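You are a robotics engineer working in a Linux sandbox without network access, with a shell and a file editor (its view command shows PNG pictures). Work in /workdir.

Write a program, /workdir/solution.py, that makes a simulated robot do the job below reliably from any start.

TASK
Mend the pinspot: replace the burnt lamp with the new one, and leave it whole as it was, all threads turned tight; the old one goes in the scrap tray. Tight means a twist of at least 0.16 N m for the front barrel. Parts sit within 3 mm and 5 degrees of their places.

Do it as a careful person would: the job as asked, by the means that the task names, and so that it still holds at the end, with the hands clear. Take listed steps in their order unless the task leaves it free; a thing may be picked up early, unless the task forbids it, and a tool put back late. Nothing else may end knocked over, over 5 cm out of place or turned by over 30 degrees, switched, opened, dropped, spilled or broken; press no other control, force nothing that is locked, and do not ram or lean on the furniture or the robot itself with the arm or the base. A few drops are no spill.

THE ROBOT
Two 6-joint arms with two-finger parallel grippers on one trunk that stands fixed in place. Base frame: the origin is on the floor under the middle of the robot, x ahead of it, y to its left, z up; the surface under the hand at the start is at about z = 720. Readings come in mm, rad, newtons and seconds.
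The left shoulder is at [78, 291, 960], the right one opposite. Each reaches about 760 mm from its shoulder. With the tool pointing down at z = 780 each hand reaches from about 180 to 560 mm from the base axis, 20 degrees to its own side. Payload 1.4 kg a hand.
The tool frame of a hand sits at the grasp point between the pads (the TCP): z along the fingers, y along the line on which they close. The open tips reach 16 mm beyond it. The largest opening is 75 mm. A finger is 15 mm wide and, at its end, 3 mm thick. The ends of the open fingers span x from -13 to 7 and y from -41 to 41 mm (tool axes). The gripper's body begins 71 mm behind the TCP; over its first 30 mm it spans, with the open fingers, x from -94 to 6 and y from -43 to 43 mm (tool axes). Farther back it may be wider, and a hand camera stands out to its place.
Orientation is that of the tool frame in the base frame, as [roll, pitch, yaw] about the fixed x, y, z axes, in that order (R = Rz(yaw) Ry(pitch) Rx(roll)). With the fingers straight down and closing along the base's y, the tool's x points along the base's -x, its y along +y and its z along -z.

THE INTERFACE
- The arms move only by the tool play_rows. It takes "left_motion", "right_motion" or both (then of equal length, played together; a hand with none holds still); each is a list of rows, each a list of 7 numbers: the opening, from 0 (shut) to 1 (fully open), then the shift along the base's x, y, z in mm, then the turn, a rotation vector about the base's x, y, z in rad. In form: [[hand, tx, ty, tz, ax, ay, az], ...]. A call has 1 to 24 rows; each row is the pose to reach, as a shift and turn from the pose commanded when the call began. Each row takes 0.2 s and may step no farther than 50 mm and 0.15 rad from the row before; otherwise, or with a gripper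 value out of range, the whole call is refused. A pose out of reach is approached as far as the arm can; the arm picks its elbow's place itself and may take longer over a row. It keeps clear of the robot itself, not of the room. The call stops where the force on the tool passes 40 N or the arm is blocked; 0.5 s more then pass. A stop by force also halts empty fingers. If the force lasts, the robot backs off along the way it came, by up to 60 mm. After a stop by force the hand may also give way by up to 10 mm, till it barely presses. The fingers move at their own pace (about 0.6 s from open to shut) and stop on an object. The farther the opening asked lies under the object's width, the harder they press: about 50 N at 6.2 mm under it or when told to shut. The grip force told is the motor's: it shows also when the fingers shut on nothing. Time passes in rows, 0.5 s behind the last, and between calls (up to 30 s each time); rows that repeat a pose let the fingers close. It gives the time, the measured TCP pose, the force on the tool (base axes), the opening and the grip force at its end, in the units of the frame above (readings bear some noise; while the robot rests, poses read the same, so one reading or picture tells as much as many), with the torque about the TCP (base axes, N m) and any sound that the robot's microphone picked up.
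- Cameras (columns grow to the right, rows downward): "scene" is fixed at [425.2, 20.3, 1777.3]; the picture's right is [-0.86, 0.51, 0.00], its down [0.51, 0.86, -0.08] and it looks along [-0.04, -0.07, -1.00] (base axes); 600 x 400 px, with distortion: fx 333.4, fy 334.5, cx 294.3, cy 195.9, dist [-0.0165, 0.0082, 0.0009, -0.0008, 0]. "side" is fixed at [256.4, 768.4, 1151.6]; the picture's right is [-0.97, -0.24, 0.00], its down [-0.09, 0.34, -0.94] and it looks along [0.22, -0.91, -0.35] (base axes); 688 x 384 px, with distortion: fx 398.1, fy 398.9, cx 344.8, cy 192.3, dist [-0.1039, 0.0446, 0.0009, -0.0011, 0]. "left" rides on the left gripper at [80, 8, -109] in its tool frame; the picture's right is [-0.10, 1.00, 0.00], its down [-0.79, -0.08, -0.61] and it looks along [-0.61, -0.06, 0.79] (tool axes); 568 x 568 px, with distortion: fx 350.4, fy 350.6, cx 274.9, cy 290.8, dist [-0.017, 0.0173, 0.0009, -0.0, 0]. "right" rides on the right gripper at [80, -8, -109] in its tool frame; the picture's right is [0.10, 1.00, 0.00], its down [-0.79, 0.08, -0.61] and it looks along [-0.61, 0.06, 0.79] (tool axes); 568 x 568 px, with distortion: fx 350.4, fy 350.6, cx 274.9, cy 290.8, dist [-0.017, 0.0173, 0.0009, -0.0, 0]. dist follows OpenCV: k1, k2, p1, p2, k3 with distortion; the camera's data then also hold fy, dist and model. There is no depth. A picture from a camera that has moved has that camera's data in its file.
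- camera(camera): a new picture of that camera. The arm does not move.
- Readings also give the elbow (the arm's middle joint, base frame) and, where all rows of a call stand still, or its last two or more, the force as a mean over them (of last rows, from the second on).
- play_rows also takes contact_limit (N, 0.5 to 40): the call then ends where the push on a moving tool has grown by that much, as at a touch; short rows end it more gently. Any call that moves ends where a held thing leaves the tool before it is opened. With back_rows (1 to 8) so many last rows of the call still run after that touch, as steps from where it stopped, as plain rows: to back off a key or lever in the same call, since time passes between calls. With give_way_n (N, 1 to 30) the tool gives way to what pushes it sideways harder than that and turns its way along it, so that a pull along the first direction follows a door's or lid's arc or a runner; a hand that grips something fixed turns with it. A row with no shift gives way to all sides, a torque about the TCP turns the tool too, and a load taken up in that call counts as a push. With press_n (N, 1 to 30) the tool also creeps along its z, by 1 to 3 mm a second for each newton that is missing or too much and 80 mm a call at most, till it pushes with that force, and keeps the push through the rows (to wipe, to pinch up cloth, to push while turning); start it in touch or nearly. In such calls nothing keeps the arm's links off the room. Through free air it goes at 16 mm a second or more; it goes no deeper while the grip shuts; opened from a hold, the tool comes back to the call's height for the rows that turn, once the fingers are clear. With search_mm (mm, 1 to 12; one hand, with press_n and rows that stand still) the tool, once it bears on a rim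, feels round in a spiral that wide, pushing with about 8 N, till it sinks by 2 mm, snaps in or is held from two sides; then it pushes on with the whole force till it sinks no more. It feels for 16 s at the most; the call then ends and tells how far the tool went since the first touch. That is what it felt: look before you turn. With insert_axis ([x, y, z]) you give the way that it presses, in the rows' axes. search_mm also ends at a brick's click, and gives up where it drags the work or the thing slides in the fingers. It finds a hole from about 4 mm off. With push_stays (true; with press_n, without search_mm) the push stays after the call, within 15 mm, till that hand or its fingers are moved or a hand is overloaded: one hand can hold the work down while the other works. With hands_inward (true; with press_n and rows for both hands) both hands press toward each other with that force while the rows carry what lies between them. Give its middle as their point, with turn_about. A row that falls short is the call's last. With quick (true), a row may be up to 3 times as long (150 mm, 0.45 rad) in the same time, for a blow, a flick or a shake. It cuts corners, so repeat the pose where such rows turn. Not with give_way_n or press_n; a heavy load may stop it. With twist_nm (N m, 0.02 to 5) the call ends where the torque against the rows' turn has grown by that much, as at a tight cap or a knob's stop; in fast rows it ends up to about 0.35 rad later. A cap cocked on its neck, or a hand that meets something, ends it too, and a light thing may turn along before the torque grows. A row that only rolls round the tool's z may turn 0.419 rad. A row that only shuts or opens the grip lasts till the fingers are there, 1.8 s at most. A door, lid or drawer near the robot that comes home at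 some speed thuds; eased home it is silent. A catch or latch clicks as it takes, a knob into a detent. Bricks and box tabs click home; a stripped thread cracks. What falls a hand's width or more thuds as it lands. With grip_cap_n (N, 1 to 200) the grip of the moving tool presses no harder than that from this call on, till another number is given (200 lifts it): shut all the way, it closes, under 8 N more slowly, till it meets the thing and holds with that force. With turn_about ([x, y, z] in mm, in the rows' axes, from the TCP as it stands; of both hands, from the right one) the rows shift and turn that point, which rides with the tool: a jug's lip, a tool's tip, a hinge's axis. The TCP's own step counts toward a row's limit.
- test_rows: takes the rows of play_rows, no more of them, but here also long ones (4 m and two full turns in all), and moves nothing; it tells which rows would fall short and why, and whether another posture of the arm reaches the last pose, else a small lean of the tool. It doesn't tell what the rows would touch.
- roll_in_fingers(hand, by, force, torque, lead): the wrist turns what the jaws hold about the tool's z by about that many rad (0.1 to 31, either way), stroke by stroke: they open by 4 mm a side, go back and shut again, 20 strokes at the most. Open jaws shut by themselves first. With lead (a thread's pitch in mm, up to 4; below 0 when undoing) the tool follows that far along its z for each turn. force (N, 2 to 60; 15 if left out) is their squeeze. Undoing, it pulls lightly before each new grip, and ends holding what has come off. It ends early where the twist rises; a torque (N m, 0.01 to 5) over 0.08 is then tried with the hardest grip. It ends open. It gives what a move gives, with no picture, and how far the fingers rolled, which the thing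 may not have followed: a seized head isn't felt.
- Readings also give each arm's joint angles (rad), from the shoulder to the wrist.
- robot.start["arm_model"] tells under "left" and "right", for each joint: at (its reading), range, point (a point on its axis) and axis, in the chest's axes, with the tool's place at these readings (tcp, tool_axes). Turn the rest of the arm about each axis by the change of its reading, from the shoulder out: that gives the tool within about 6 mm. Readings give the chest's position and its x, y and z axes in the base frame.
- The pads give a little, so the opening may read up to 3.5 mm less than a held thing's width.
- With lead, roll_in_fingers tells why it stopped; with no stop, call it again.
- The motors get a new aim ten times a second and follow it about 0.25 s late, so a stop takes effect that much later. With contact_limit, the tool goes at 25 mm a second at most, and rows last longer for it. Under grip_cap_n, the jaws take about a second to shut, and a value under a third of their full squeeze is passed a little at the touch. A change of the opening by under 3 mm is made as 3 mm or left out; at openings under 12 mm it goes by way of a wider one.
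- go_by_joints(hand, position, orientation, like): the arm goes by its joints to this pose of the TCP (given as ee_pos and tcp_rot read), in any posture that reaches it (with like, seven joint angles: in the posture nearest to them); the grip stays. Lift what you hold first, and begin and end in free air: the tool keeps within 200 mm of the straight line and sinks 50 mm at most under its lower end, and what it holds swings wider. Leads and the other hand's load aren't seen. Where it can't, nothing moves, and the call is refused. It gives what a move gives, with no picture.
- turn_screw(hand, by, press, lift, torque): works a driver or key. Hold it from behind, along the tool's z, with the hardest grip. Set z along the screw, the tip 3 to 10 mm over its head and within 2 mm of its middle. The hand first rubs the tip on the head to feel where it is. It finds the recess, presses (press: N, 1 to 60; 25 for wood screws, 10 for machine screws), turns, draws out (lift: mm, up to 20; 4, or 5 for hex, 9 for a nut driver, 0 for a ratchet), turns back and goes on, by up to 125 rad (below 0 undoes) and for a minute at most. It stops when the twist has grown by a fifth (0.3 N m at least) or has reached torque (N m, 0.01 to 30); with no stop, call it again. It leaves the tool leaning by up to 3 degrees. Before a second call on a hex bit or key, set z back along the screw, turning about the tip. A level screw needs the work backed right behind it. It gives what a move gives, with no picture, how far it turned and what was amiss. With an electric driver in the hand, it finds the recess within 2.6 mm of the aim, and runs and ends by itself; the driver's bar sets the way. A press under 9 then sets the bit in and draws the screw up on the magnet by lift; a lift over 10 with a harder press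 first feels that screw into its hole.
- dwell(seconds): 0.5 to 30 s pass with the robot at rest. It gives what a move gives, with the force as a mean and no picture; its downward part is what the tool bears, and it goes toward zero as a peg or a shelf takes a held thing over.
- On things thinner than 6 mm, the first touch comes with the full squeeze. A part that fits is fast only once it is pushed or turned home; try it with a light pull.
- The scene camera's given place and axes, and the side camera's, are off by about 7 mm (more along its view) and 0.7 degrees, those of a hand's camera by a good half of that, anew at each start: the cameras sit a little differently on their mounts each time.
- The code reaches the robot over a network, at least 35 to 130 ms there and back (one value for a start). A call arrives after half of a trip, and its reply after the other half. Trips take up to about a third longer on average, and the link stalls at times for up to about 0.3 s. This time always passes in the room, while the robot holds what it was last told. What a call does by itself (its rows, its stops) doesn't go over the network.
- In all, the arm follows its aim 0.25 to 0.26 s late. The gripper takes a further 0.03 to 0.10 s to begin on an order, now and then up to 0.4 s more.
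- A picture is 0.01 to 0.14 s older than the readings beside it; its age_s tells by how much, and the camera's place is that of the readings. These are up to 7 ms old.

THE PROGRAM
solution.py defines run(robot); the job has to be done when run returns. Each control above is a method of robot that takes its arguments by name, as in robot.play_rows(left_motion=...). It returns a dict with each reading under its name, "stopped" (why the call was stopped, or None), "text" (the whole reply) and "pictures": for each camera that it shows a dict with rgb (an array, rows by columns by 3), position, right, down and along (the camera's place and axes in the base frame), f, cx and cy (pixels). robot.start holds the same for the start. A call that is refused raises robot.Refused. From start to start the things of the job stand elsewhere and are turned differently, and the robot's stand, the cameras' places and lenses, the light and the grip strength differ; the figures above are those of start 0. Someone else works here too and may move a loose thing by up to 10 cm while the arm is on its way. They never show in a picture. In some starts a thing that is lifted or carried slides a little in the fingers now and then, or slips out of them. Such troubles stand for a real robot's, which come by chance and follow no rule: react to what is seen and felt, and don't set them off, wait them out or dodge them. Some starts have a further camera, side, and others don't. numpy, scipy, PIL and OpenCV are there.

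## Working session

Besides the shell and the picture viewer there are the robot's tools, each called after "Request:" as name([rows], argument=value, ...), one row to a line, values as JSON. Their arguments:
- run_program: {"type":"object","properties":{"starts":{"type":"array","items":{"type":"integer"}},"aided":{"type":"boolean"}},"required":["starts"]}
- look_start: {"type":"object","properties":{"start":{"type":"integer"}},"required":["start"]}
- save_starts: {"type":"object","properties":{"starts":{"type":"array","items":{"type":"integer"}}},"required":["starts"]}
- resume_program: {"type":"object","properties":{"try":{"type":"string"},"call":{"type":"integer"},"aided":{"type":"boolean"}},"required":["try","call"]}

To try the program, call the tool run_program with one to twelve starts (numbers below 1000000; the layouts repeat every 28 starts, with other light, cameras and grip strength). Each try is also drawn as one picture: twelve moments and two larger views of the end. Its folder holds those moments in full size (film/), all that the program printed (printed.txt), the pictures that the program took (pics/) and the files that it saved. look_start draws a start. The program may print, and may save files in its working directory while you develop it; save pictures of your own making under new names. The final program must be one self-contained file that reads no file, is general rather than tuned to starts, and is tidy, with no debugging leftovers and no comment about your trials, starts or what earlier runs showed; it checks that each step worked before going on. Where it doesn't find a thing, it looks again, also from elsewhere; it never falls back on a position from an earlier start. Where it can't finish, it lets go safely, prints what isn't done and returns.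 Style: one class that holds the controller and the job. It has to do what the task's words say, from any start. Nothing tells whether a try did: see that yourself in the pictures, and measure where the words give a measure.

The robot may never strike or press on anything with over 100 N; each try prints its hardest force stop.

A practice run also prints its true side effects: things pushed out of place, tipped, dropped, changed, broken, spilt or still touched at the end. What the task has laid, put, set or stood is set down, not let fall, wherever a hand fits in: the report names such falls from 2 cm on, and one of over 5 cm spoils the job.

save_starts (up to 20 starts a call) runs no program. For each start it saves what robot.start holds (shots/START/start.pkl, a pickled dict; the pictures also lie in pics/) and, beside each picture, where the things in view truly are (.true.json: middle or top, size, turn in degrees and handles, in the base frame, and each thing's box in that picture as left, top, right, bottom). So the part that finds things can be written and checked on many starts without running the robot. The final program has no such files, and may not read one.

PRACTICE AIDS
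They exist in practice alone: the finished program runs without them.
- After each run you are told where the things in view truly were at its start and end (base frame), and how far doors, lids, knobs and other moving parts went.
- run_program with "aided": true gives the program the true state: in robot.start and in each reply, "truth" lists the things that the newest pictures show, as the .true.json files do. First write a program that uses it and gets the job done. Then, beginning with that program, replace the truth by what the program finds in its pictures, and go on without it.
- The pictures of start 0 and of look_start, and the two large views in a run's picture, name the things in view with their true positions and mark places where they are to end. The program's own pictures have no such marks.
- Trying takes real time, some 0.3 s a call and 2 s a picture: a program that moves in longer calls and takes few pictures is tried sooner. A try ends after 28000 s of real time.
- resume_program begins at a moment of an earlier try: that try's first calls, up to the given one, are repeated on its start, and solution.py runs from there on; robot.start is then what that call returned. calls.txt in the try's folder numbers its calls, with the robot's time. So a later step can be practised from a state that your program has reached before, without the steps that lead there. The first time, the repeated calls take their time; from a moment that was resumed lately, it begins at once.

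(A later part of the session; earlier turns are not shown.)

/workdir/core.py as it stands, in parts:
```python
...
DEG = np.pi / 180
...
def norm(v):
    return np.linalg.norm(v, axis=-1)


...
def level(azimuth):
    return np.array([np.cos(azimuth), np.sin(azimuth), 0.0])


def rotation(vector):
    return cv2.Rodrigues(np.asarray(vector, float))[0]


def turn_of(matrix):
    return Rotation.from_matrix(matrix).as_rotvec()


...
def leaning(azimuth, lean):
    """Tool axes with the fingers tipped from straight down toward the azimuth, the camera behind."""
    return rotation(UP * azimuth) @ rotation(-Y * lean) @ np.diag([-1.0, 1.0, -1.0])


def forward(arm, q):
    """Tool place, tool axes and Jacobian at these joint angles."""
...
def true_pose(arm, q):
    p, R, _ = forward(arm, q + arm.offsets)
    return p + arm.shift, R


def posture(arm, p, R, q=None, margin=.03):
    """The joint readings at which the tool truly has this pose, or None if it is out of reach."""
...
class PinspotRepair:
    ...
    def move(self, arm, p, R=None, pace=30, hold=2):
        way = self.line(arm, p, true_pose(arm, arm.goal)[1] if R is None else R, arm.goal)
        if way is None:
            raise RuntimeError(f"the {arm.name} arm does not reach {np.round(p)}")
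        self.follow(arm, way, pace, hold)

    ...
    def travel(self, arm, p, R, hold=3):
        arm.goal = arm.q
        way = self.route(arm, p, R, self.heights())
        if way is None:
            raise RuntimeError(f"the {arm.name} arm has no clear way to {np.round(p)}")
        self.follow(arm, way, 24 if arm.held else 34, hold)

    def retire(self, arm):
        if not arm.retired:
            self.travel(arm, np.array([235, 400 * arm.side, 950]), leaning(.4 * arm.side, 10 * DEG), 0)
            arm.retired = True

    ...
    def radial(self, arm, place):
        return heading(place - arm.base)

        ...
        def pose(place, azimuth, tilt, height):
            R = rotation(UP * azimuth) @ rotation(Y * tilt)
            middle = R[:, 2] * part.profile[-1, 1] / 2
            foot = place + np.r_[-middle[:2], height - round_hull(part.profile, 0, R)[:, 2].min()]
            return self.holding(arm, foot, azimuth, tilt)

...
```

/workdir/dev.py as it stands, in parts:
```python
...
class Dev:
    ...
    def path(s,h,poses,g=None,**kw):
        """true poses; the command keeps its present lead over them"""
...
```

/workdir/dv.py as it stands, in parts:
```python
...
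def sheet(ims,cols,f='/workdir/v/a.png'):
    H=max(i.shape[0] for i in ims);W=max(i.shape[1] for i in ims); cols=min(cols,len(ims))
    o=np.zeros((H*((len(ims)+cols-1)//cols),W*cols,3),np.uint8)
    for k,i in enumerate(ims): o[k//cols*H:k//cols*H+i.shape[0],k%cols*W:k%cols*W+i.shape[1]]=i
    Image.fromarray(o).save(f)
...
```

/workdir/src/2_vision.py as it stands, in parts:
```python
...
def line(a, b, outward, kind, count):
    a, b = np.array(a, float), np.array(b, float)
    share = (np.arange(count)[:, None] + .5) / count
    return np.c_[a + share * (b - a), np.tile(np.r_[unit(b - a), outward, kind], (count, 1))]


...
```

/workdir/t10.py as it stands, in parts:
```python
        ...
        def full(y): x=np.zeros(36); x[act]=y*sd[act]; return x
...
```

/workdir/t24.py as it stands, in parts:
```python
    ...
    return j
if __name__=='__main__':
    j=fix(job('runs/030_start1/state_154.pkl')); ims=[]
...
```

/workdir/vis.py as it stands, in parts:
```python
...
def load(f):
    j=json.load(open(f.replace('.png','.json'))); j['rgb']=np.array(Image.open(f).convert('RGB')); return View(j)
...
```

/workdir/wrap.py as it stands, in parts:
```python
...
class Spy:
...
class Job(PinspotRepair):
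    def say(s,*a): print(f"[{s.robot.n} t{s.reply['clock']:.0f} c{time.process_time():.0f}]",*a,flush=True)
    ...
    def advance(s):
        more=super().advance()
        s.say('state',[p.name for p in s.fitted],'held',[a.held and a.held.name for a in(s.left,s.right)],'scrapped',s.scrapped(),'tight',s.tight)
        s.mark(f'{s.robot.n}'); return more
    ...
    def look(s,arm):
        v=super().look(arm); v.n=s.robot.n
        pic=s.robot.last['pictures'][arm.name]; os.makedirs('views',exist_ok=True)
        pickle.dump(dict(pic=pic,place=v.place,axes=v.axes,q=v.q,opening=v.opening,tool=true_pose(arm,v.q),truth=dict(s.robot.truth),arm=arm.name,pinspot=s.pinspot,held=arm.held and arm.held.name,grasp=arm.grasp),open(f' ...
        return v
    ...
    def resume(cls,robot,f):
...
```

View /workdir/v/a.png

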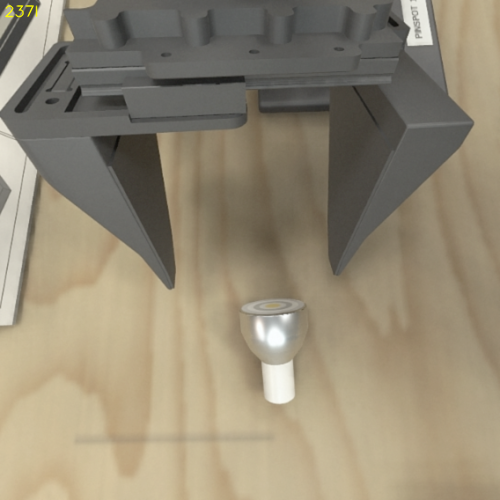

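```bash
cd /workdir; for s in 17 7; do echo == $s; sed -n '/pop/,$p' runs/036_start$s/log.txt | grep -v "stroke\|tighten" | cut -c1-150 | sed 's/ c[0-9]*\]/]/; s/ pin .*//' | head -110; done
```

```text
== 17
     204 heard pop
[204 t425]   unplug 56.8 [ 1.7  2.4 -0.5] 33.2
[209 t434]   lifted 46.3 0.79 [22.5  0.1 35.3] [-32.9  -0.  -46.9]
[209 t434] state [] held [None, 'burnt lamp'] scrapped False tight False
[229 t478]   scrapped (array([ 515.7, -215.8,  730.6]), np.float64(1.44)) True
[229 t478] state [] held [None, None] scrapped True tight False
[242 t505] state [] held ['new lamp', None] scrapped True tight False
[249 t521] state [] held [None, None] scrapped True tight False
[256 t535] state [] held ['new lamp', None] scrapped True tight False
[259 t543]   line up [ -2.4   4.4 105.4] grasp 0.85 [30.9 -1.3 32.2] [-38.1   1.4 -42.8]
[261 t545]   line up [ 3.1 -4.9 97.7] grasp 0.88 [30.  -1.4 34.7] [-38.9   1.8 -42. ]
[265 t552]     lower 3.7 lag 3.2 drift [0.4 0. ] [ 0.2 -0.2  0.9]
[266 t554]     lower -1.3 lag 4.2 drift [ 2.  -0.3] [-0.4  0.   1.9]
[267 t555]     lower -7.2 lag 4.3 drift [3.5 0.8] [ 3.  -1.8  2.4]
[268 t557]     lower -9.8 lag 7.7 drift [2.4 0.6] [-0.6 -0.2  3.9]
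[269 t559]     lower -16.3 lag 11.3 drift [3.4 0.5] [-2.1  1.7  5.9]
[270 t561]     lower -16.7 lag 16.8 drift [3.5 0.5] [-3.5  2.3  8.6]
     271 heard snap
[271 t563]   plug 57.6 [-7.2  5.  12.4] 33.1 True
[273 t569]   pull 3.0 [-1.6  1.8 -3.7] 33.1
[277 t576]   seated 0.64 49 0.3 0.66
[277 t576] state ['new lamp'] held [None, None] scrapped True tight False
[287 t598] state ['new lamp'] held [None, 'lens tube'] scrapped True tight False
[290 t605]   line up [  4.  -7. 147.] grasp 0.9 [ 7.6 -0.  23.6] [-25.    0.4 -51.6]
[292 t608]   line up [  1.   -0.6 127.2] grasp 0.88 [ 7.6 -0.  23.9] [-25.2   0.4 -51.5]
[297 t616]     lower 5.8 lag 3.6 drift [ 0.5 -0.2] [ 0.7 -0.2 -0.7]
[298 t618]     lower 0.6 lag 4.4 drift [-0.  -0.1] [-0.3  0.4 -0.9]
[299 t620]     lower -2.7 lag 7.1 drift [ 1.1 -0.7] [-0.1  0.6  0.1]
[300 t621]     lower -6.6 lag 9.2 drift [ 1.4 -0.2] [ 0.3 -0.6  0. ]
[301 t623]     lower -16.5 lag 5.3 drift [ 1.  -0.2] [-1.4 -1.7 -1.5]
[302 t625]     lower -24.0 lag 7.8 drift [ 1. -0.] [-2.1 -1.3 -0.1]
[303 t626]     lower -29.2 lag 8.6 drift [ 1.4 -0.1] [0.4 0.1 0.2]
[304 t628]     lower -30.9 lag 12.9 drift [ 1.2 -0. ] [1.2 0.1 2.3]
[305 t630]     lower -31.2 lag 18.6 drift [ 1.4 -0.2] [1.1 0.7 5.2]
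[308 t634]   line up [ -0.    2.2 128.8] grasp 0.94 [ 7.8  0.  23.5] [-25.5   0.4 -51.3]
[312 t641]     lower 7.3 lag 5.7 drift [1.4 0.2] [ 1.3  1.1 -0.5]
[313 t643]     lower 0.4 lag 4.8 drift [-0.3 -0.5] [ 0.5 -0.2 -0.2]
[314 t644]     lower -2.7 lag 7.8 drift [ 1.3 -0.2] [-1.  -0.5  0.3]
[315 t646]     lower -7.6 lag 8.9 drift [ 1.8 -0.7] [-0.5  0.2  0. ]
[316 t648]     lower -15.1 lag 7.4 drift [ 0.2 -0.4] [-1.2 -1.7 -0.4]
[317 t649]     lower -24.9 lag 7.6 drift [ 0.5 -0.7] [-3.3 -1.4 -2.4]
[318 t651]     lower -30.7 lag 7.8 drift [ 0.4 -0.2] [-2.5 -1.8 -0.9]
[319 t653]     lower -31.1 lag 13.4 drift [ 0.6 -0.1] [ 0.7 -0.5  3.1]
[322 t657]   line up [  3.1   1.3 127.3] grasp 0.92 [ 7.8  0.  24.1] [-26.1   0.3 -51. ]
[325 t663]     lower 4.5 lag 4.6 drift [ 0.8 -0.1] [ 0.8  0.7 -1.6]
[326 t664]     lower 2.9 lag 9.0 drift [ 1.7 -0.9] [ 0.3  0.  -0.9]
[327 t666]     lower -3.1 lag 9.0 drift [ 1. -0.] [-1.5 -0.8  0.5]
[328 t668]     lower -7.2 lag 10.9 drift [1.8 0.2] [ 0.6 -0.3 -0.4]
[329 t669]     lower -16.6 lag 7.5 drift [ 1.3 -0.4] [-1.9 -1.8 -0.5]
[330 t671]     lower -26.2 lag 7.9 drift [1.5 0.5] [-1.3 -2.  -0.5]
[331 t673]     lower -28.8 lag 11.3 drift [1.5 0. ] [0.3 0.  0.6]
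[332 t674]     lower -31.4 lag 14.7 drift [1.9 0.6] [1.4 1.6 3.4]
[335 t679]   line up [  2.5   1.4 126.7] grasp 0.9 [ 8.   0.  23.6] [-26.2   0.4 -51. ]
[340 t687]     lower 7.1 lag 5.0 drift [ 1.3 -0.4] [ 1.5  0.3 -0.9]
[341 t689]     lower 3.3 lag 7.2 drift [ 1.2 -0.4] [-0.5  0.5 -0.9]
[342 t690]     lower -1.2 lag 8.6 drift [ 1.8 -0.2] [-0.4 -0.1 -0.7]
[343 t692]     lower -7.9 lag 8.0 drift [ 1.5 -0.1] [0.2 1.3 0.3]
[344 t694]     lower -15.9 lag 6.0 drift [ 1.1 -0. ] [-2.1 -1.3 -1.6]
[345 t695]     lower -25.6 lag 6.3 drift [ 0.9 -0.1] [-1.5 -1.4 -0.2]
[346 t697]     lower -28.9 lag 9.0 drift [ 1. -0.] [ 0.3  0.2 -0.4]
[347 t698]     lower -31.6 lag 12.3 drift [1.2 0.2] [-0.3 -0.4  2.3]
[348 t700]     lower -32.0 lag 17.9 drift [ 1.2 -0.2] [1.  0.2 3.5]
[351 t705]   line up [  2.1   1.9 119.1] grasp 0.92 [ 8.2  0.  23.2] [-26.4   0.3 -50.8]
[357 t714]     lower 4.1 lag 1.3 drift [-0.6  0.3] [-0.7  0.6 -1.8]
[358 t715]     lower 0.8 lag 4.0 drift [ 0.2 -0.2] [-0.4  0.2  0.2]
[359 t717]     lower -5.8 lag 3.4 drift [-0.3  0.2] [-0.4 -1.4 -0.6]
[360 t718]     lower -10.8 lag 4.5 drift [ 0.4 -0.4] [-0.1  0.6  0.3]
[361 t720]     lower -18.8 lag 2.5 drift [-0.3 -0.2] [-1.2 -0.8 -0.4]
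[362 t722]     lower -28.2 lag 3.1 drift [ 0.4 -1.2] [-1.3 -1.4 -1. ]
[363 t723]     lower -31.7 lag 5.6 drift [ 0.6 -0.2] [ 0.4 -0.1  0. ]
[364 t725]     lower -32.1 lag 11.2 drift [ 0.7 -0.2] [-0.4  0.   2.9]
[367 t730]   line up [  1.3   1.7 122.5] grasp 0.9 [ 8.2  0.1 23.8] [-27.2   0.3 -50.4]
[373 t739]     lower 0.4 lag -0.8 drift [-2.7  0.4] [ 1.3  1.  -1.3]
[374 t740]     lower -1.5 lag 3.3 drift [ 0.  -0.5] [-1.2 -0.5 -0.3]
[375 t742]     lower -6.1 lag 4.7 drift [ 3.  -0.4] [-1.2  1.   1.1]
[376 t744]     lower -16.9 lag -0.1 drift [-0.4 -0.4] [-1.8 -0.8 -0.4]
[377 t745]     lower -26.4 lag 0.5 drift [ 0.1 -0.8] [-2.2 -1.6 -0.4]
[378 t747]     lower -31.0 lag 1.9 drift [-0.1 -0.4] [-0.7 -2.2 -0.7]
[379 t749]     lower -31.8 lag 7.1 drift [ 0.4 -0.6] [1.1 0.5 1.9]
[380 t750]     lower -32.4 lag 12.5 drift [ 0.9 -1. ] [1.7 0.1 4.8]
Setback: the lens tube does not go into its place.
[385 t757]   lifted 17.0 0.94 [ 8.5  0.1 23.3] [-27.8   0.1 -50.1]
[395 t777] state ['new lamp'] held [None, None] scrapped True tight False
[402 t791] state ['new lamp'] held [None, 'lens tube'] scrapped True tight False
[405 t799]   line up [  5.2  -4.6 143.5] grasp 0.92 [13.7 -0.3 25.1] [-24.8   0.6 -51.7]
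[407 t802]   line up [ -0.8  -1.6 122.3] grasp 0.84 [13.6 -0.3 25.5] [-25.    0.7 -51.5]
[410 t807]     lower 2.9 lag 1.5 drift [-0.4  0.5] [ 0.8  0.9 -1.5]
[411 t809]     lower 0.7 lag 5.2 drift [1.4 0. ] [1.  1.2 0. ]
[412 t810]     lower -5.1 lag 5.4 drift [ 1.2 -0.1] [ 1.   1.5 -0.2]
[413 t812]     lower -8.1 lag 8.4 drift [ 1.7 -0.3] [ 1.   0.9 -0.4]
[414 t814]     lower -15.6 lag 7.0 drift [0.5 0.4] [-4.8 -3.4 -1.2]
[415 t816]     lower -23.6 lag 9.0 drift [0.6 0.6] [-1.  -1.9 -0.2]
[416 t817]     lower -28.9 lag 9.7 drift [0.2 0.3] [-0.6 -1.9 -0.8]
[417 t819]     lower -31.7 lag 12.8 drift [1.2 0.5] [0.5 0.8 1.4]
[418 t820]     lower -38.1 lag 12.5 drift [ 1.2 -0.4] [-1.3 -1.2  1.3]
[419 t822]     lower -38.2 lag 18.4 drift [1.4 1. ] [2.5 2.2 4. ]
[423 t828]   seated 0.67 99 0.6 0.79
[423 t828] state ['new lamp', 'lens tube'] held [None, None] scrapped True tight False
[432 t846] state ['new lamp', 'lens tube'] held [None, 'front barrel'] scrapped True tight False
[434 t852]   stack 0.72 -0.5
[434 t852]   line up [  3.7  -2.1 172.5] grasp 0.78 [29.8  0.3 50.4] [-30.   -0.  -48.8]
[436 t854]   stack 0.8 -0.0
[436 t854]   line up [  0.5  -0.6 157.5] grasp 0.79 [29.5  0.3 49.2] [-28.5  -0.4 -49.7]
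[441 t863]     lower 4.1 lag 2.8 drift [0.2 0.9] [ 4.2  1.2 -0.8]
[442 t864]     lower 1.0 lag 5.7 drift [0.9 0.2] [1.3 1.2 0.2]
[443 t866]     lower -4.4 lag 6.3 drift [ 0.1 -0.2] [0.5 1.2 0.6]
[444 t867]     lower -9.7 lag 7.0 drift [-0.2  0.4] [-0.6  0.9 -0.9]
[445 t869]     lower -15.1 lag 7.6 drift [-0.2 -0.4] [ 1.2  1.2 -0.3]
[446 t871]     lower -23.2 lag 5.5 drift [-1.   0.5] [-2.7 -2.3 -1.6]
[447 t873]     lower -32.2 lag 6.5 drift [-1.3 -0.8] [-1.8 -0.6 -1.7]
== 7
     213 heard pop
[213 t442]   unplug 73.2 [-2.8 -1.9  0. ] 33.4
[218 t451]   lifted 67.6 0.92 [17.8  0.6 36.5] [-28.2  -0.4 -49.9]
[218 t451] state [] held [None, 'burnt lamp'] scrapped False tight False
[230 t479]   scrapped (array([ 400.4, -175.6,  721.8]), np.float64(1.16)) True
[230 t479] state [] held [None, None] scrapped True tight False
[239 t500] state [] held ['new lamp', None] scrapped True tight False
[242 t508]   line up [  1.5   7.5 108.9] grasp 0.82 [29.1  0.  29.3] [-45.4  -0.1 -34.9]
[244 t511]   line up [ 2.5 -3.5 97.1] grasp 0.93 [27.9 -0.  31.1] [-42.5  -0.1 -38.4]
[249 t520]     lower 2.7 lag 2.4 drift [-2.4 -0.2] [-0.4  1.   0.1]
[250 t521]     lower -0.5 lag 5.2 drift [-0.7  0.6] [0.1 1.1 0.4]
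[251 t523]     lower -5.9 lag 5.8 drift [0.4 1.5] [-0.9  0.   3.1]
[252 t525]     lower -8.2 lag 9.5 drift [-1.   1.4] [-2.   1.3  5.4]
[253 t527]     lower -14.3 lag 13.4 drift [-0.2  0.8] [-4.1  3.   7.3]
[254 t529]     lower -14.7 lag 19.0 drift [-0.1  0.7] [-7.3  3.5 10.8]
[255 t531]   plug 59.4 [-8.8  6.4 14.4] 33.4 False
[256 t533]   plug 58.7 [-13.1   8.1  18.4] 33.4 False
[257 t535]   plug 58.3 [-16.5   9.7  22.8] 33.4 False
[258 t538]   plug 57.7 [-19.8  11.3  27.7] 33.4 False
Setback: the left arm was stopped in row 5 (left hand): the force on the tool passed its limit at 45 N (the readings are from after the stop); the com
[275 t564]   plug 60.0 [ 0.2 -0.6  4.4] 33.1 False
[276 t566]   plug 59.5 [0.4 0.2 7.8] 33.1 False
[277 t569]   plug 58.6 [-1.9  1.1 11.7] 33.1 False
[278 t571]   plug 58.1 [-5.7  3.7 14.4] 33.1 False
     279 heard snap
[279 t573]   plug 56.9 [-6.2  3.3 17.8] 33.1 True
[281 t579]   pull 2.3 [-0.3 -0.7 -1.9] 33.1
[285 t586]   seated 0.61 48 0.5 0.74
[285 t586] state ['new lamp'] held [None, None] scrapped True tight False
[294 t608] state ['new lamp'] held [None, 'lens tube'] scrapped True tight False
[296 t612]   line up [  8.1  -2.4 148. ] grasp 0.91 [12.7  0.2 24.3] [-24.1   0.3 -52. ]
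[298 t615]   line up [ -2.2   0.8 119.8] grasp 0.96 [12.7  0.3 24.6] [-24.3   0.3 -51.9]
[304 t625]     lower 4.9 lag 0.4 drift [-0.5 -0.7] [-1.2 -0.3 -0.5]
[305 t626]     lower -0.2 lag 1.3 drift [-0.9 -0.2] [-0.5 -0.3 -0.1]
[306 t628]     lower -4.4 lag 3.2 drift [ 1.8 -0.7] [ 0.1  0.2 -0.8]
[307 t630]     lower -11.5 lag 2.1 drift [ 1.8 -0.7] [ 1.1  0.8 -0.1]
[308 t631]     lower -19.2 lag 0.4 drift [ 0.8 -0.7] [-1.2 -1.1 -0.5]
[309 t633]     lower -29.4 lag 0.2 drift [ 0.4 -1.4] [-2.7 -1.4  0. ]
[310 t635]     lower -33.6 lag 2.0 drift [ 0.2 -1.4] [0.2 0.4 0.1]
[311 t636]     lower -37.2 lag 4.4 drift [ 0.9 -0.7] [-0.3 -0.5  2. ]
[312 t638]     lower -37.6 lag 10.0 drift [ 1.  -0.3] [3.  1.9 3.7]
[316 t643]   seated 0.74 111 0.6 0.81
[316 t643] state ['new lamp', 'lens tube'] held [None, None] scrapped True tight False
[325 t662] state ['new lamp', 'lens tube'] held [None, 'front barrel'] scrapped True tight False
[327 t667]   stack 0.88 -0.5
[327 t667]   line up [  1.5   4.1 174. ] grasp 0.72 [30.4  0.5 50.2] [-30.5   0.8 -48.5]
[329 t670]   stack 0.74 -0.0
[329 t670]   line up [  0.1  -1.7 149.4] grasp 0.78 [30.3  0.6 50.2] [-30.2  -0.1 -48.7]
[335 t679]     lower 4.4 lag 1.6 drift [-0.3 -0.6] [ 0.7  1.  -1.1]
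[336 t681]     lower 0.2 lag 3.4 drift [0.6 0.3] [-0.6  0.2 -1.2]
[337 t682]     lower -6.2 lag 3.0 drift [ 0.4 -0.6] [-0.9 -0.1  0. ]
[338 t684]     lower -10.4 lag 4.8 drift [0.9 0.2] [ 0.4 -0.4 -0.7]
[339 t686]     lower -17.0 lag 4.2 drift [ 1.2 -0. ] [ 0.9 -0.5 -0.5]
[340 t688]     lower -26.8 lag 0.5 drift [-0.5 -0.1] [-2.5 -1.3 -0.9]
[341 t690]     lower -35.5 lag 1.8 drift [0.5 0.6] [-1.5 -1.2 -0.7]
[342 t691]     lower -43.3 lag 4.0 drift [ 0.6 -0.2] [0.4 0.3 0.7]
[343 t693]     lower -54.7 lag 2.6 drift [ 0.1 -0.2] [-1.   0.2 -1.3]
[344 t695]     lower -59.2 lag 4.1 drift [ 0.5 -0.8] [-4.5 -3.3 -1.1]
[345 t696]     lower -65.4 lag 3.9 drift [0.3 0.3] [-0.6 -0.6 -0.5]
[346 t698]     lower -67.9 lag 7.4 drift [ 0.8 -0.2] [0.  0.5 0.9]
[347 t700]     lower -68.4 lag 12.9 drift [ 1.3 -0. ] [0.3 0.5 3.1]
Setback: the pinspot is not where it was.
[436 t896] state ['new lamp', 'lens tube', 'front barrel'] held [None, None] scrapped True tight True
[438 t903] state ['new lamp', 'lens tube', 'front barrel'] held [None, None] scrapped True tight True
The pinspot is mended.
```

```bash
cd /workdir; cat > t32.py <<'E'
from t24 import *
j=F
for xy in ((491,-132),(505,-70),(505,30),(455,-20),(480,130),(380,-100),(380,60)):
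  for arm in (j.left,j.right):
    out=[]
    for lean in (0,15,33,45):
        p=np.r_[xy,720+100.]; R=leaning(j.radial(arm,p),lean*DEG); q=posture(arm,p,R)
        if q is None: out.append('   --   '); continue
        Jp=forward(arm,q)[2][:3]; C=Jp@np.diag(1/STIFFNESS)@Jp.T
        # force along r that minimises
        r=level(j.radial(arm,p)); res=[]
        for Fz in (22,):
            for lat in np.arange(0,30,.5):
                if min(norm(C@(Fz*UP+s*lat*r)) for s in(1,-1))<90: break
            res.append(lat)
        out.append(f'{90/norm(C@UP):4.0f}N lat22={res[0]:4.1f}')
    print(xy,arm.name,*out,sep=' | ')
E
python3 t32.py; for s in 7 13 14 15 16 17 19 27; do grep "right ready" runs/036_start$s/log.txt | cut -c1-150; done
```

```text
(491, -132) | left |    --    |    --    |   11N lat22=14.0 |    9N lat22=17.5
(491, -132) | right |   28N lat22= 0.0 |   22N lat22= 0.0 |   15N lat22= 6.0 |   12N lat22=10.0
(505, -70) | left |    --    |    --    |   12N lat22=11.5 |   10N lat22=15.5
(505, -70) | right |    --    |   20N lat22= 1.5 |   14N lat22= 7.5 |   11N lat22=11.5
(505, 30) | left |    --    |   19N lat22= 3.0 |   13N lat22= 8.5 |   11N lat22=12.5
(505, 30) | right |    --    |    --    |   12N lat22=10.0 |   10N lat22=14.0
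(455, -20) | left |    --    |   20N lat22= 2.0 |   13N lat22= 8.0 |   11N lat22=12.0
(455, -20) | right |    --    |   21N lat22= 1.0 |   14N lat22= 7.0 |   11N lat22=11.0
(480, 130) | left |   29N lat22= 0.0 |   23N lat22= 0.0 |   15N lat22= 6.0 |   12N lat22=10.0
(480, 130) | right |    --    |    --    |   11N lat22=13.5 |   10N lat22=17.0
(380, -100) | left |    --    |   20N lat22= 2.5 |   13N lat22= 8.0 |   11N lat22=12.0
(380, -100) | right |   40N lat22= 0.0 |   28N lat22= 0.0 |   17N lat22= 4.0 |   13N lat22= 7.5
(380, 60) | left |   36N lat22= 0.0 |   26N lat22= 0.0 |   16N lat22= 4.5 |   13N lat22= 8.0
(380, 60) | right |   26N lat22= 0.0 |   21N lat22= 1.0 |   14N lat22= 7.0 |   11N lat22=11.0
[72 t135 c16] right ready [ 0.3 -0.1  0.1 -1.   1.7 -2.5] [1.3 1.3 1.  1.2 1.4 2.4 1.3] [523.3  23.5 720. ]
[70 t131 c15] right ready [ 1.2 -0.1  0.2  1.9  4.2 -2.5] [1.2 0.8 0.7 0.7 1.7 1.8 0.9] [502.8 -71.7 720. ]
[68 t120 c14] right ready [ 0.7  0.1 -0.2  0.4  0.3 -3.4] [1.3 1.4 1.6 1.8 1.3 1.9 1.2] [405.5  39.2 720. ]
[70 t131 c15] right ready [0.1 0.1 0.2 2.9 1.4 0. ] [1.4 1.5 1.1 1.2 1.7 1.9 1.1] [495.   20.2 720. ]
[74 t133 c16] right ready [-0.2  0.1 -0.   1.4  0.4  1.9] [1.4 1.1 1.3 1.4 1.  1.8 1.2] [433.3 -26.4 720. ]
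[68 t125 c14] right ready [-0.6  0.   0.7  0.9 -0.8  3.6] [1.4 0.9 0.8 1.  1.8 2.  1.3] [507.4  23.9 720. ]
[68 t124 c13] right ready [-1.   0.   0.1 -2.1 -1.3 -1.7] [0.9 0.9 0.8 0.9 1.1 1.7 0.9] [ 494.5 -128.7  720. ]
[76 t140 c16] right ready [ 1.1 -0.  -0.  -0.8  4.3  5.4] [1.1 1.3 1.1 0.8 1.5 1.4 0.9] [488.4  18.5 720. ]
```

```bash
cd /workdir; cat > solution.py <<'E'
import sys; sys.path.insert(0,'/workdir')
from wrap import *
class J2(Job):
    def play(s,arm,postures,hold=2,**o):
        try: super().play(arm,postures,hold,**o)
        finally: s.say('play',arm.name,true_pose(arm,postures[-1])[0],'at',arm.p,'q',arm.q/DEG,'F',arm.force,'open',arm.opening)
def run(robot):
    j=J2.resume(robot,'036_start16/state_234.pkl'); print(j.left.limits.T/DEG, j.lamp.pose.p, j.lamp.pose.R[:,2]/DEG, j.pinspot.p)
    try: j.advance()
    except RuntimeError as e: print(e)
    j.look(j.left)
E
```

```text
(no output)
```

Request:
resume_program(try="runs/036_start16", call=234, aided=true)

```text
start 16: the program ran to its end; ended at 502 s after 15 calls; force stops 0; side effects: ps lamp is still touched; picture: runs/037_start16/film.png
truly, at the start (base frame, mm): amber filter lens middle [455.0, -20.0, 848.0], turned -90.0 degrees; new lamp middle [509.0, 201.0, 734.0], turned 162.0 degrees; front barrel middle [455.0, -20.0, 826.0], turned -90.0 degrees; scrap tray top [500.0, -230.0, 724.0], turned -123.0 degrees; lamp block middle [422.0, 317.0, 729.0], turned -90.0 degrees; pinspot body middle [455.0, -20.0, 758.0], turned -90.0 degrees; scrap tray middle [500.0, -230.0, 736.0], turned -123.0 degrees
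truly, at the end (base frame, mm): lens tube middle [465.0, -403.0, 747.0], turned -143.0 degrees; amber filter lens middle [465.0, -403.0, 778.0], turned -142.0 degrees; new lamp middle [518.0, 203.0, 764.0], turned 82.0 degrees; front barrel middle [362.0, -173.0, 766.0], turned -82.0 degrees; burnt lamp middle [499.0, -257.0, 737.0], turned -48.0 degrees; scrap tray top [500.0, -230.0, 724.0], turned -123.0 degrees; lamp block middle [422.0, 317.0, 729.0], turned -90.0 degrees; pinspot body middle [455.0, -20.0, 758.0], turned -90.0 degrees; pinspot leaflet middle [750.0, -26.0, 853.0], turned -91.0 degrees; scrap tray middle [500.0, -230.0, 736.0], turned -123.0 degrees
[[-148.  -88.    2.  -88.    2. -118.]
 [ 173.  118.  175.   88.  178.  118.]] [487.  221.7 726.9] [  2.1 -55.4  14.4] [431.9 -24.5 719.9]
[235 t477 c1] play right [ 235. -400.  950.] at [ 236.7 -398.9  951.9] q [-24.5 -12.3 120.8  59.6  89.7  -3.8] F [ 1.5 -0.4  0.5] open 51.4
[236 t482 c1] play left [489.6 153.3 795.5] at [511.6 140.  788. ] q [ 30.9  76.8  32.3  74.6 113.6 -51. ] F [-12.2   8.1  -0.8] open 74.8
[238 t484 c1] play left [505.5 154.3 784.7] at [507.3 152.9 783. ] q [ 29.3  76.1  34.5  75.6 110.8 -57.1] F [-6.8  4.6 -1.6] open 51.7
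[239 t486 c1] play left [505.5 154.3 784.7] at [500.9 156.9 780.8] q [ 28.9  76.2  35.   76.8 109.8 -57.2] F [ 1.5  0.6 -1.6] open 51.7
[240 t487 c1] play left [505.5 154.3 784.7] at [504.2 155.2 788.2] q [ 28.8  75.2  34.7  76.8 109.5 -57.2] F [ 3.4 -1.9 -2.7] open 51.7
[241 t488 c1] play left [505.5 154.3 784.7] at [503.2 155.5 787.4] q [ 28.8  74.9  35.5  76.3 109.5 -56.8] F [-0.1  0.2 -1.7] open 51.7
[242 t490 c1] play left [505.5 154.3 784.7] at [500.5 157.2 787.7] q [ 28.8  74.7  36.2  76.7 109.5 -56.9] F [-3.4  2.4 -0.3] open 51.7
[243 t491 c1] play left [505.5 154.3 784.7] at [506.9 154.1 785.5] q [ 28.8  75.8  34.2  76.1 109.8 -57. ] F [ 9.4 -5.6 -2.7] open 51.7
[244 t494 c1] play left [505.4 167.4 752.2] at [492.1 173.6 754. ] q [ 27.7  75.4  43.4  71.1 110.  -58.1] F [ 2.1 -2.  -1.1] open 51.7
      245 TRUTH new lamp [509.0, 201.0, 734.0] -> [519.0, 203.0, 734.0] tilt 75
[245 t496 c1] play left [505.4 167.4 752.2] at [508.7 167.5 756.1] q [ 27.5  75.1  42.2  68.  110.2 -58.3] F [-0.8  1.4 -0.7] open 51.7
[246 t498 c1] play left [505.4 167.4 752.2] at [502.1 169.5 746.7] q [ 27.6  75.   44.9  66.5 110.  -58.4] F [ 3.6 -1.9 -0.8] open 51.7
[247 t499 c1] play left [505.4 167.4 752.2] at [504.5 167.5 749.9] q [ 27.6  74.8  44.4  66.7 109.8 -58.6] F [-2.8  0.8  0. ] open 33.3
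      248 TRUTH new lamp [519.0, 202.0, 736.0] -> [518.0, 203.0, 764.0] tilt 75
[248 t502 c1] play left [504.5 167.5 784.9] at [502.5 168.8 778.3] q [ 27.6  71.6  44.3  70.3 109.8 -58.6] F [-1.5  1.4 -1.5] open 33.3
[248 t502 c1] state [] held ['new lamp', None] scrapped True tight False
```

```bash
cd /workdir; cat > solution.py <<'E'
import sys; sys.path.insert(0,'/workdir')
from wrap import *
class J2(Job):
    def play(s,arm,postures,hold=2,**o):
        g,q=arm.goal,arm.q
        super().play(arm,postures,hold,**o)
        s.rec.append(dict(g0=g,g1=postures[-1],q0=q,q1=arm.q,F=arm.force,T=arm.torque,n=len(postures),tag=s.tag))
def run(robot):
    j=J2(Spy(robot)); j.rec=[]; j.tag=-1; rng=np.random.default_rng(0); a=j.left
    j.retire(j.right)
    for k,(p,az,lean) in enumerate((([505,154,900],-1.55,-25),([480,60,960],-.5,40),([350,250,900],0,25))):
        p=np.array(p,float); R=leaning(az,lean*DEG); j.tag=-1
        while posture(a,p,R,margin=.15) is None: p[0]-=10
        j.travel(a,p,R); j.tag=k
        for i in range(40):
            d=rng.normal(size=3)*rng.choice([2,5,10]); t=rng.normal(size=3)*rng.choice([.3,1,2])*DEG
            try: j.move(a,p+d,rotation(t)@R,8)
            except RuntimeError as e: print(e)
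    pickle.dump((a,j.rec),open('rec.pkl','wb'))
E
```

```text
(no output)
```

Request:
run_program(starts=[16,19,4,7], aided=true)

```text
start 16: the program ran to its end; ended at 237 s after 124 calls; force stops 0; side effects: none; picture: runs/038_start16/film.png
truly, at the start (base frame, mm): amber filter lens middle [455.0, -20.0, 848.0], turned -90.0 degrees; new lamp middle [509.0, 201.0, 734.0], turned 162.0 degrees; front barrel middle [455.0, -20.0, 826.0], turned -90.0 degrees; scrap tray top [500.0, -230.0, 724.0], turned -123.0 degrees; lamp block middle [422.0, 317.0, 729.0], turned -90.0 degrees; pinspot body middle [455.0, -20.0, 758.0], turned -90.0 degrees; scrap tray middle [500.0, -230.0, 736.0], turned -123.0 degrees
truly, at the end (base frame, mm): amber filter lens middle [455.0, -20.0, 848.0], turned -90.0 degrees; new lamp middle [509.0, 201.0, 734.0], turned 162.0 degrees; front barrel middle [455.0, -20.0, 826.0], turned -90.0 degrees; scrap tray top [500.0, -230.0, 724.0], turned -123.0 degrees; lamp block middle [422.0, 317.0, 729.0], turned -90.0 degrees; pinspot body middle [455.0, -20.0, 758.0], turned -90.0 degrees; scrap tray middle [500.0, -230.0, 736.0], turned -123.0 degrees

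start 19: the program ran to its end; ended at 236 s after 124 calls; force stops 0; side effects: none; picture: runs/038_start19/film.png
truly, at the start (base frame, mm): amber filter lens middle [505.0, -120.0, 848.0], turned -90.0 degrees; new lamp middle [439.0, 115.0, 734.0], turned -162.0 degrees; front barrel middle [505.0, -120.0, 826.0], turned -90.0 degrees; scrap tray top [448.0, -441.0, 724.0], turned -113.0 degrees; pinspot body middle [505.0, -120.0, 758.0], turned -90.0 degrees; scrap tray middle [448.0, -441.0, 736.0], turned -113.0 degrees
truly, at the end (base frame, mm): amber filter lens middle [505.0, -120.0, 848.0], turned -90.0 degrees; new lamp middle [439.0, 115.0, 734.0], turned -162.0 degrees; front barrel middle [505.0, -120.0, 826.0], turned -90.0 degrees; scrap tray top [448.0, -441.0, 724.0], turned -113.0 degrees; scrap tray middle [448.0, -441.0, 736.0], turned -113.0 degrees; lamp block middle [676.0, 95.0, 729.0], turned -119.0 degrees; pinspot body middle [505.0, -120.0, 758.0], turned -90.0 degrees

start 4: the program ran to its end; ended at 239 s after 124 calls; force stops 0; side effects: none; picture: runs/038_start4/film.png
truly, at the start (base frame, mm): amber filter lens middle [355.0, 30.0, 848.0], turned -90.0 degrees; new lamp middle [411.0, 350.0, 734.0], turned 86.0 degrees; front barrel middle [355.0, 30.0, 826.0], turned -90.0 degrees; scrap tray top [283.0, -200.0, 724.0], turned -95.0 degrees; lamp block middle [280.0, 180.0, 729.0], turned -79.0 degrees; pinspot body middle [355.0, 30.0, 758.0], turned -90.0 degrees; scrap tray middle [283.0, -200.0, 736.0], turned -95.0 degrees; pinspot leaflet middle [577.0, 121.0, 853.0], turned -90.0 degrees
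truly, at the end (base frame, mm): amber filter lens middle [355.0, 30.0, 848.0], turned -90.0 degrees; new lamp middle [411.0, 350.0, 734.0], turned 86.0 degrees; front barrel middle [355.0, 30.0, 826.0], turned -90.0 degrees; scrap tray top [283.0, -200.0, 724.0], turned -95.0 degrees; lamp block middle [280.0, 180.0, 729.0], turned -79.0 degrees; pinspot body middle [355.0, 30.0, 758.0], turned -90.0 degrees; pinspot leaflet middle [577.0, 121.0, 853.0], turned -90.0 degrees; scrap tray middle [283.0, -200.0, 736.0], turned -95.0 degrees

start 7: the program ran to its end; ended at 242 s after 124 calls; force stops 0; side effects: none; picture: runs/038_start7/film.png
truly, at the start (base frame, mm): amber filter lens middle [505.0, 30.0, 848.0], turned -90.0 degrees; new lamp middle [495.0, 205.0, 734.0], turned -145.0 degrees; front barrel middle [505.0, 30.0, 826.0], turned -90.0 degrees; scrap tray top [400.0, -177.0, 724.0], turned -86.0 degrees; scrap tray middle [400.0, -177.0, 736.0], turned -86.0 degrees; pinspot body middle [505.0, 30.0, 758.0], turned -90.0 degrees; lamp block middle [517.0, 294.0, 729.0], turned -99.0 degrees
truly, at the end (base frame, mm): amber filter lens middle [505.0, 30.0, 848.0], turned -90.0 degrees; new lamp middle [495.0, 205.0, 734.0], turned -145.0 degrees; front barrel middle [505.0, 30.0, 826.0], turned -90.0 degrees; scrap tray top [400.0, -177.0, 724.0], turned -86.0 degrees; lamp block middle [517.0, 294.0, 729.0], turned -99.0 degrees; pinspot body middle [505.0, 30.0, 758.0], turned -90.0 degrees; scrap tray middle [400.0, -177.0, 736.0], turned -86.0 degrees; pinspot leaflet middle [757.0, 96.0, 853.0], turned -88.0 degrees
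```

```bash
cd /workdir; cat > t33.py <<'E'
from dv import *
def plot(xs,ys,cols,xr,yr,t,W=200):
    im=np.full((W,W,3),255,np.uint8); cv2.line(im,(W//2,0),(W//2,W),(200,200,200)); cv2.line(im,(0,W//2),(W,W//2),(200,200,200))
    for x,y,c in zip(xs,ys,cols): cv2.circle(im,(int(W/2+np.clip(x/xr,-1,1)*W/2.05),int(W/2-np.clip(y/yr,-1,1)*W/2.05)),2,[(255,0,0),(0,150,0),(0,0,255)][c],-1)
    cv2.putText(im,t,(2,12),0,.4,(0,0,0)); cv2.rectangle(im,(0,0),(W-1,W-1),(0,0,0)); return im
if __name__=='__main__':
  ims=[]
  for s in (16,19):
    a,rec=pickle.load(open(f'runs/038_start{s}/rec.pkl','rb')); rec=[r for r in rec if r['tag']>=0]
    tau=np.array([-forward(a,r['q1'])[2].T@np.r_[r['F'],r['T']*1000] for r in rec])/1000
    dq=np.array([r['q1']-r['q0'] for r in rec])/DEG; lag=np.array([r['g1']-r['q1'] for r in rec])/DEG; tags=np.array([r['tag'] for r in rec])
    for t in range(3): lag[tags==t]-=lag[tags==t].mean(0)
    ims+=[plot(dq[:,i],tau[:,i],tags,4,3 if i<3 else .6,f's{s} j{i} tau vs dq') for i in range(6)]
    ims+=[plot(dq[:,i],lag[:,i],tags,4,3,f'lag vs dq') for i in range(6)]
    ims+=[plot(lag[:,i],tau[:,i],tags,3,3 if i<3 else .6,f'tau vs lag') for i in range(6)]
  sheet(ims,6)
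E
python3 t33.py
```

```text
(no output)
```

View /workdir/v/a.png

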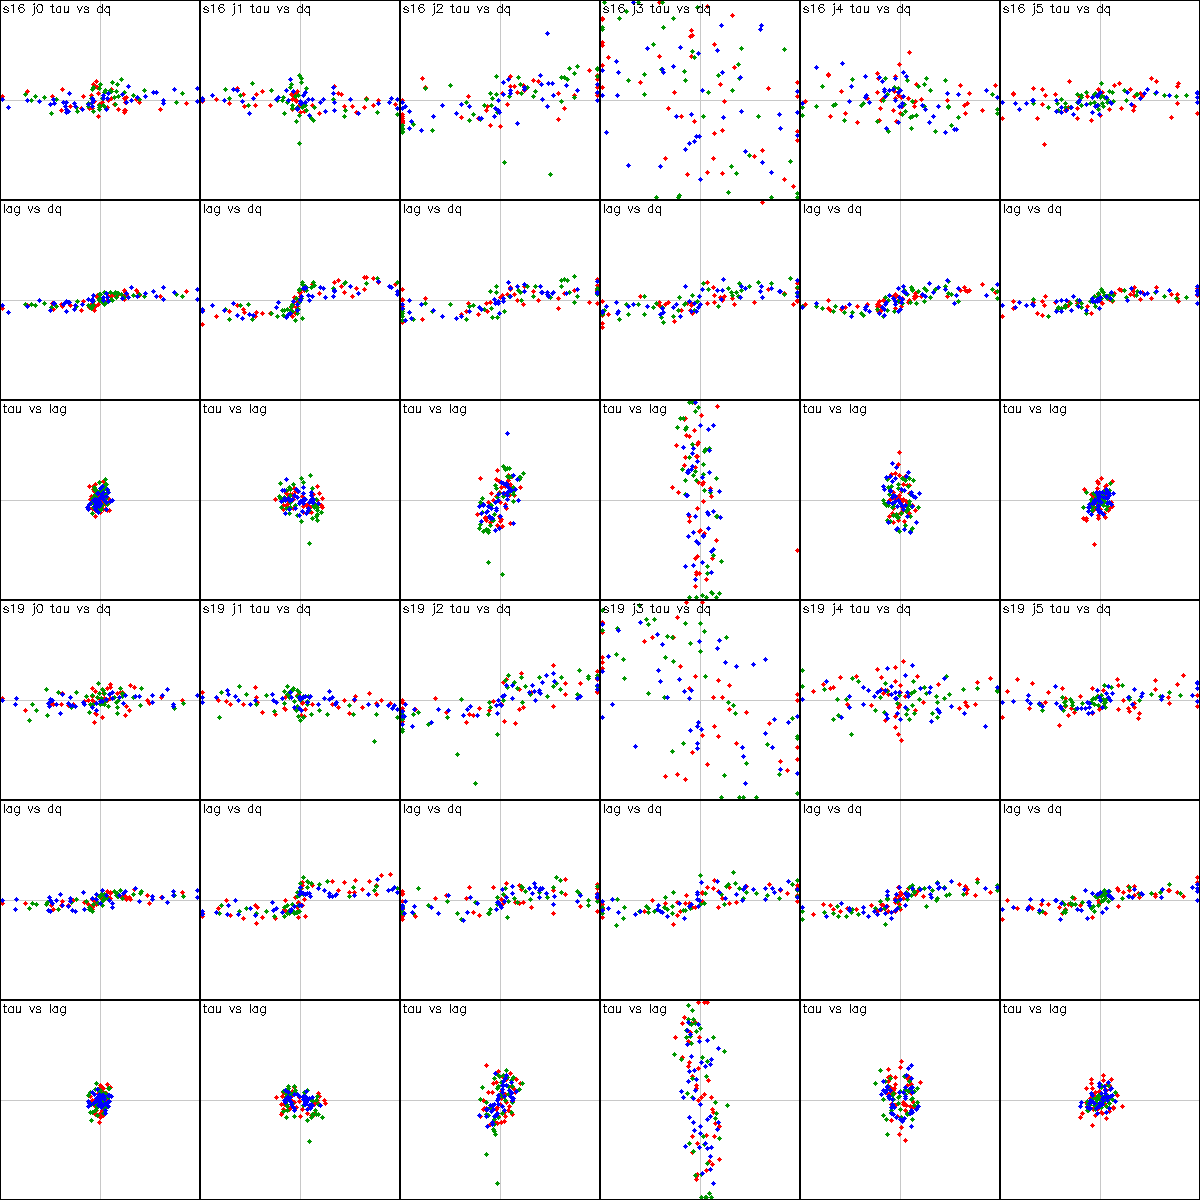

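```bash
cd /workdir; cat > t34.py <<'E'
from dv import *
for s in (16,19,4,7):
    a,rec=pickle.load(open(f'runs/038_start{s}/rec.pkl','rb')); print(s)
    for k,r in enumerate(rec):
        lag=(r['g1']-r['q1'])/DEG
        if r['tag']<0 or abs(lag).max()>1.2 and s==16: print(k,r['tag'],r['n'],'q',(r['q1']/DEG).round(),'dq',((r['q1']-r['q0'])/DEG).round(),'lag',lag.round(1),(forward(a,r['g1'])[0]-forward(a,r['q1'])[0]).round(1))
E
python3 t34.py | cut -c1-190 | head -70
```

```text
16
0 -1 13 q [-29. -15. 123.  62.  89.  -6.] dq [-67. -19.  34. -26.  -1. -44.] lag [-0.1  0.2  0.2 -0.2 -0.2 -0.1] [-0.1 -0.1 -1.5]
1 -1 17 q [ 38.  40.  77.  80. 109. -48.] dq [  9.  29. -13.   2.  20. -76.] lag [ 0.1  0.3  0.1 -0.2  0.1 -0.3] [ 0.1 -0.5 -1.9]
8 0 4 q [ 37.  46.  68.  84. 108. -45.] dq [-2.  4. -7.  3. -3. -2.] lag [-0.2  0.4 -0.4  4.3 -0.2 -0.2] [-10.7   9.2   5.9]
42 -1 16 q [30. 20. 92. 27. 91.  1.] dq [ -9. -19.  14. -51. -18.  45.] lag [-0.1  0.4 -1.1  1.2 -0.2 -0. ] [ 0.2 -0.2  1.4]
44 1 2 q [30. 20. 93. 27. 90.  3.] dq [ 1. -0. -0.  2.  2.  2.] lag [ 0.1  0.2 -1.3  1.5 -0.3 -0.2] [-0.2 -1.2  4.2]
47 1 2 q [30. 20. 93. 26. 91.  1.] dq [-0. -0. -0.  0.  1.  0.] lag [-0.   0.4 -1.3  1.4  0.  -0.1] [0.7 0.1 2.4]
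51 1 7 q [30. 20. 90. 28. 91.  2.] dq [ 0.  0. -5.  4.  0.  1.] lag [ 0.2  0.9 -1.3  1.6  0.1 -0.1] [-1.  -1.4 -1.9]
60 1 3 q [32. 21. 90. 28. 98.  1.] dq [ 2.  0. -1.  0.  6.  0.] lag [ 0.1  1.  -1.4  1.3 -0.2 -0.4] [ 0.6 -1.6 -1.9]
61 1 4 q [30. 21. 90. 30. 90.  1.] dq [-3. -0. -0.  2. -8. -0.] lag [-0.2  0.8 -0.6  1.2 -0.4 -0.4] [-1.6  1.6 -5.3]
66 1 8 q [29. 20. 89. 30. 92.  1.] dq [ 1.  1. -7.  6.  1. -1.] lag [ 0.2  0.9 -1.1  1.3  0.1 -0.8] [-0.5 -0.4 -3.2]
70 1 8 q [32. 22. 90. 28. 94.  3.] dq [ 3.  5. -5.  1.  5.  3.] lag [ 0.1  1.  -1.2  1.3  0.  -0.2] [ 0.1 -0.6 -3.1]
72 1 6 q [30. 21. 91. 28. 91.  2.] dq [-0. -0. -4.  4. -1. -0.] lag [-0.2  0.5 -1.4  1.6 -0.7 -0.2] [-0.1 -0.4  1.4]
75 1 5 q [30. 21. 91. 27. 91.  1.] dq [-2.  0. -1.  2. -2.  1.] lag [-0.2  0.9 -1.1  1.5 -0.6 -0.2] [-0.4  0.8 -3.3]
76 1 3 q [30. 21. 90. 29. 91.  4.] dq [ 0.  0. -1.  2. -0.  3.] lag [-0.1  0.8 -1.1  1.4 -0.6 -0.3] [-0.6  0.1 -2.3]
80 1 7 q [30. 20. 91. 30. 89. -1.] dq [ 3.  3. -4.  3.  4.  0.] lag [ 0.2  1.1 -1.4  1.4  0.1 -0.3] [ 0.2 -1.1 -2.9]
83 -1 12 q [ 11.  -5. 129.  31.  94.  10.] dq [-19. -25.  38.   4.   5.   9.] lag [-0.1 -0.1 -0.5  0.6  0.4 -0. ] [0.4 1.8 2.1]
19
0 -1 10 q [-29. -15. 123.  62.  89.  -6.] dq [-38. -18.  24. -16.  -0. -15.] lag [-0.4 -0.1  0.2 -0.4 -0.3 -0.5] [ 0.4  1.2 -0.6]
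1 -1 17 q [ 38.  40.  77.  80. 109. -48.] dq [ -7.  21.  -3.  -1.  19. -92.] lag [-0.   0.3 -0.3 -0.2  0.3 -0.4] [ 2.5 -0.3 -0.8]
42 -1 16 q [30. 21. 92. 28. 91.  1.] dq [ -9. -19.  13. -50. -18.  46.] lag [-0.3  0.1 -0.5  0.6 -0.4 -0.2] [0.7 1.3 1. ]
83 -1 12 q [ 11.  -4. 129.  31.  94.   9.] dq [-19. -24.  38.   4.   5.   8.] lag [ 0.2 -1.   0.   1.   0.5  0.6] [-2.9  0.5  3.7]
4
0 -1 15 q [-29. -15. 124.  62.  89.  -6.] dq [-72. -30.  38. -19.  -1. -49.] lag [-0.2  0.1 -0.5  0.  -0.2 -0.2] [1.7 1.3 1.7]
1 -1 17 q [ 38.  40.  77.  79. 109. -48.] dq [ 12.  33. -17.   2.  19. -74.] lag [ 0.1  0.4 -0.3  0.1 -0.  -0.3] [ 0.5 -1.1 -1.5]
42 -1 16 q [30. 21. 91. 29. 91.  1.] dq [ -9. -18.  11. -49. -18.  46.] lag [-0.2 -0.4  0.5 -0.2 -0.  -0.3] [-0.1  2.2  0.8]
83 -1 12 q [ 11.  -5. 129.  31.  94.  10.] dq [-19. -26.  38.   4.   5.   9.] lag [-0.3 -0.2 -0.2  0.6  0.2  0.4] [-0.5  2.2  1.5]
7
0 -1 14 q [-29. -15. 124.  62.  89.  -6.] dq [-61. -32.  41. -18.  -1. -38.] lag [ 0.   0.1 -0.1 -0.3 -0.1  0. ] [ 1.4  0.4 -0.2]
1 -1 17 q [ 38.  40.  76.  80. 109. -48.] dq [ 13.  34. -20.   1.  19. -73.] lag [ 0.2  0.4  0.2 -0.5  0.2 -0.4] [ 0.6 -1.1 -3.2]
42 -1 16 q [30. 21. 91. 28. 91.  1.] dq [ -9. -19.  13. -49. -17.  46.] lag [-0.3  0.1 -0.2 -0.1 -0.5 -0.3] [1.6 0.6 0.6]
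83 -1 12 q [ 11.  -5. 129.  30.  94.  10.] dq [-19. -25.  38.   3.   5.   9.] lag [-0.2 -0.4 -0.1  1.3  0.2 -0. ] [-3.7  2.2  1.4]
```

```bash
cd /workdir; cat > solution.py <<'E'
import sys; sys.path.insert(0,'/workdir')
from wrap import *
class J2(Job):
    def play(s,arm,postures,hold=2,**o):
        p0, R0, _ = forward(arm, arm.goal)
        rows = [[arm.jaws, *(p - p0), *turn_of(R @ R0.T)] for p, R, _ in [forward(arm, q) for q in postures]]
        if arm is s.left:
            t=s.robot.r.test_rows(**{arm.name + "_motion": np.array(rows).tolist()}); print({k:v for k,v in t.items() if k!='pictures'})
            print(np.array(postures)[-6:]/DEG)
        super().play(arm,postures,hold,**o)
        if arm is s.left: print(s.reply['text']); s.k=getattr(s,'k',0)+1
        if getattr(s,'k',0)==2: raise RuntimeError
def run(robot):
    j=J2.resume(robot,'036_start16/state_234.pkl')
    try: j.advance()
    except RuntimeError as e: print(e)
E
```

```text
(no output)
```

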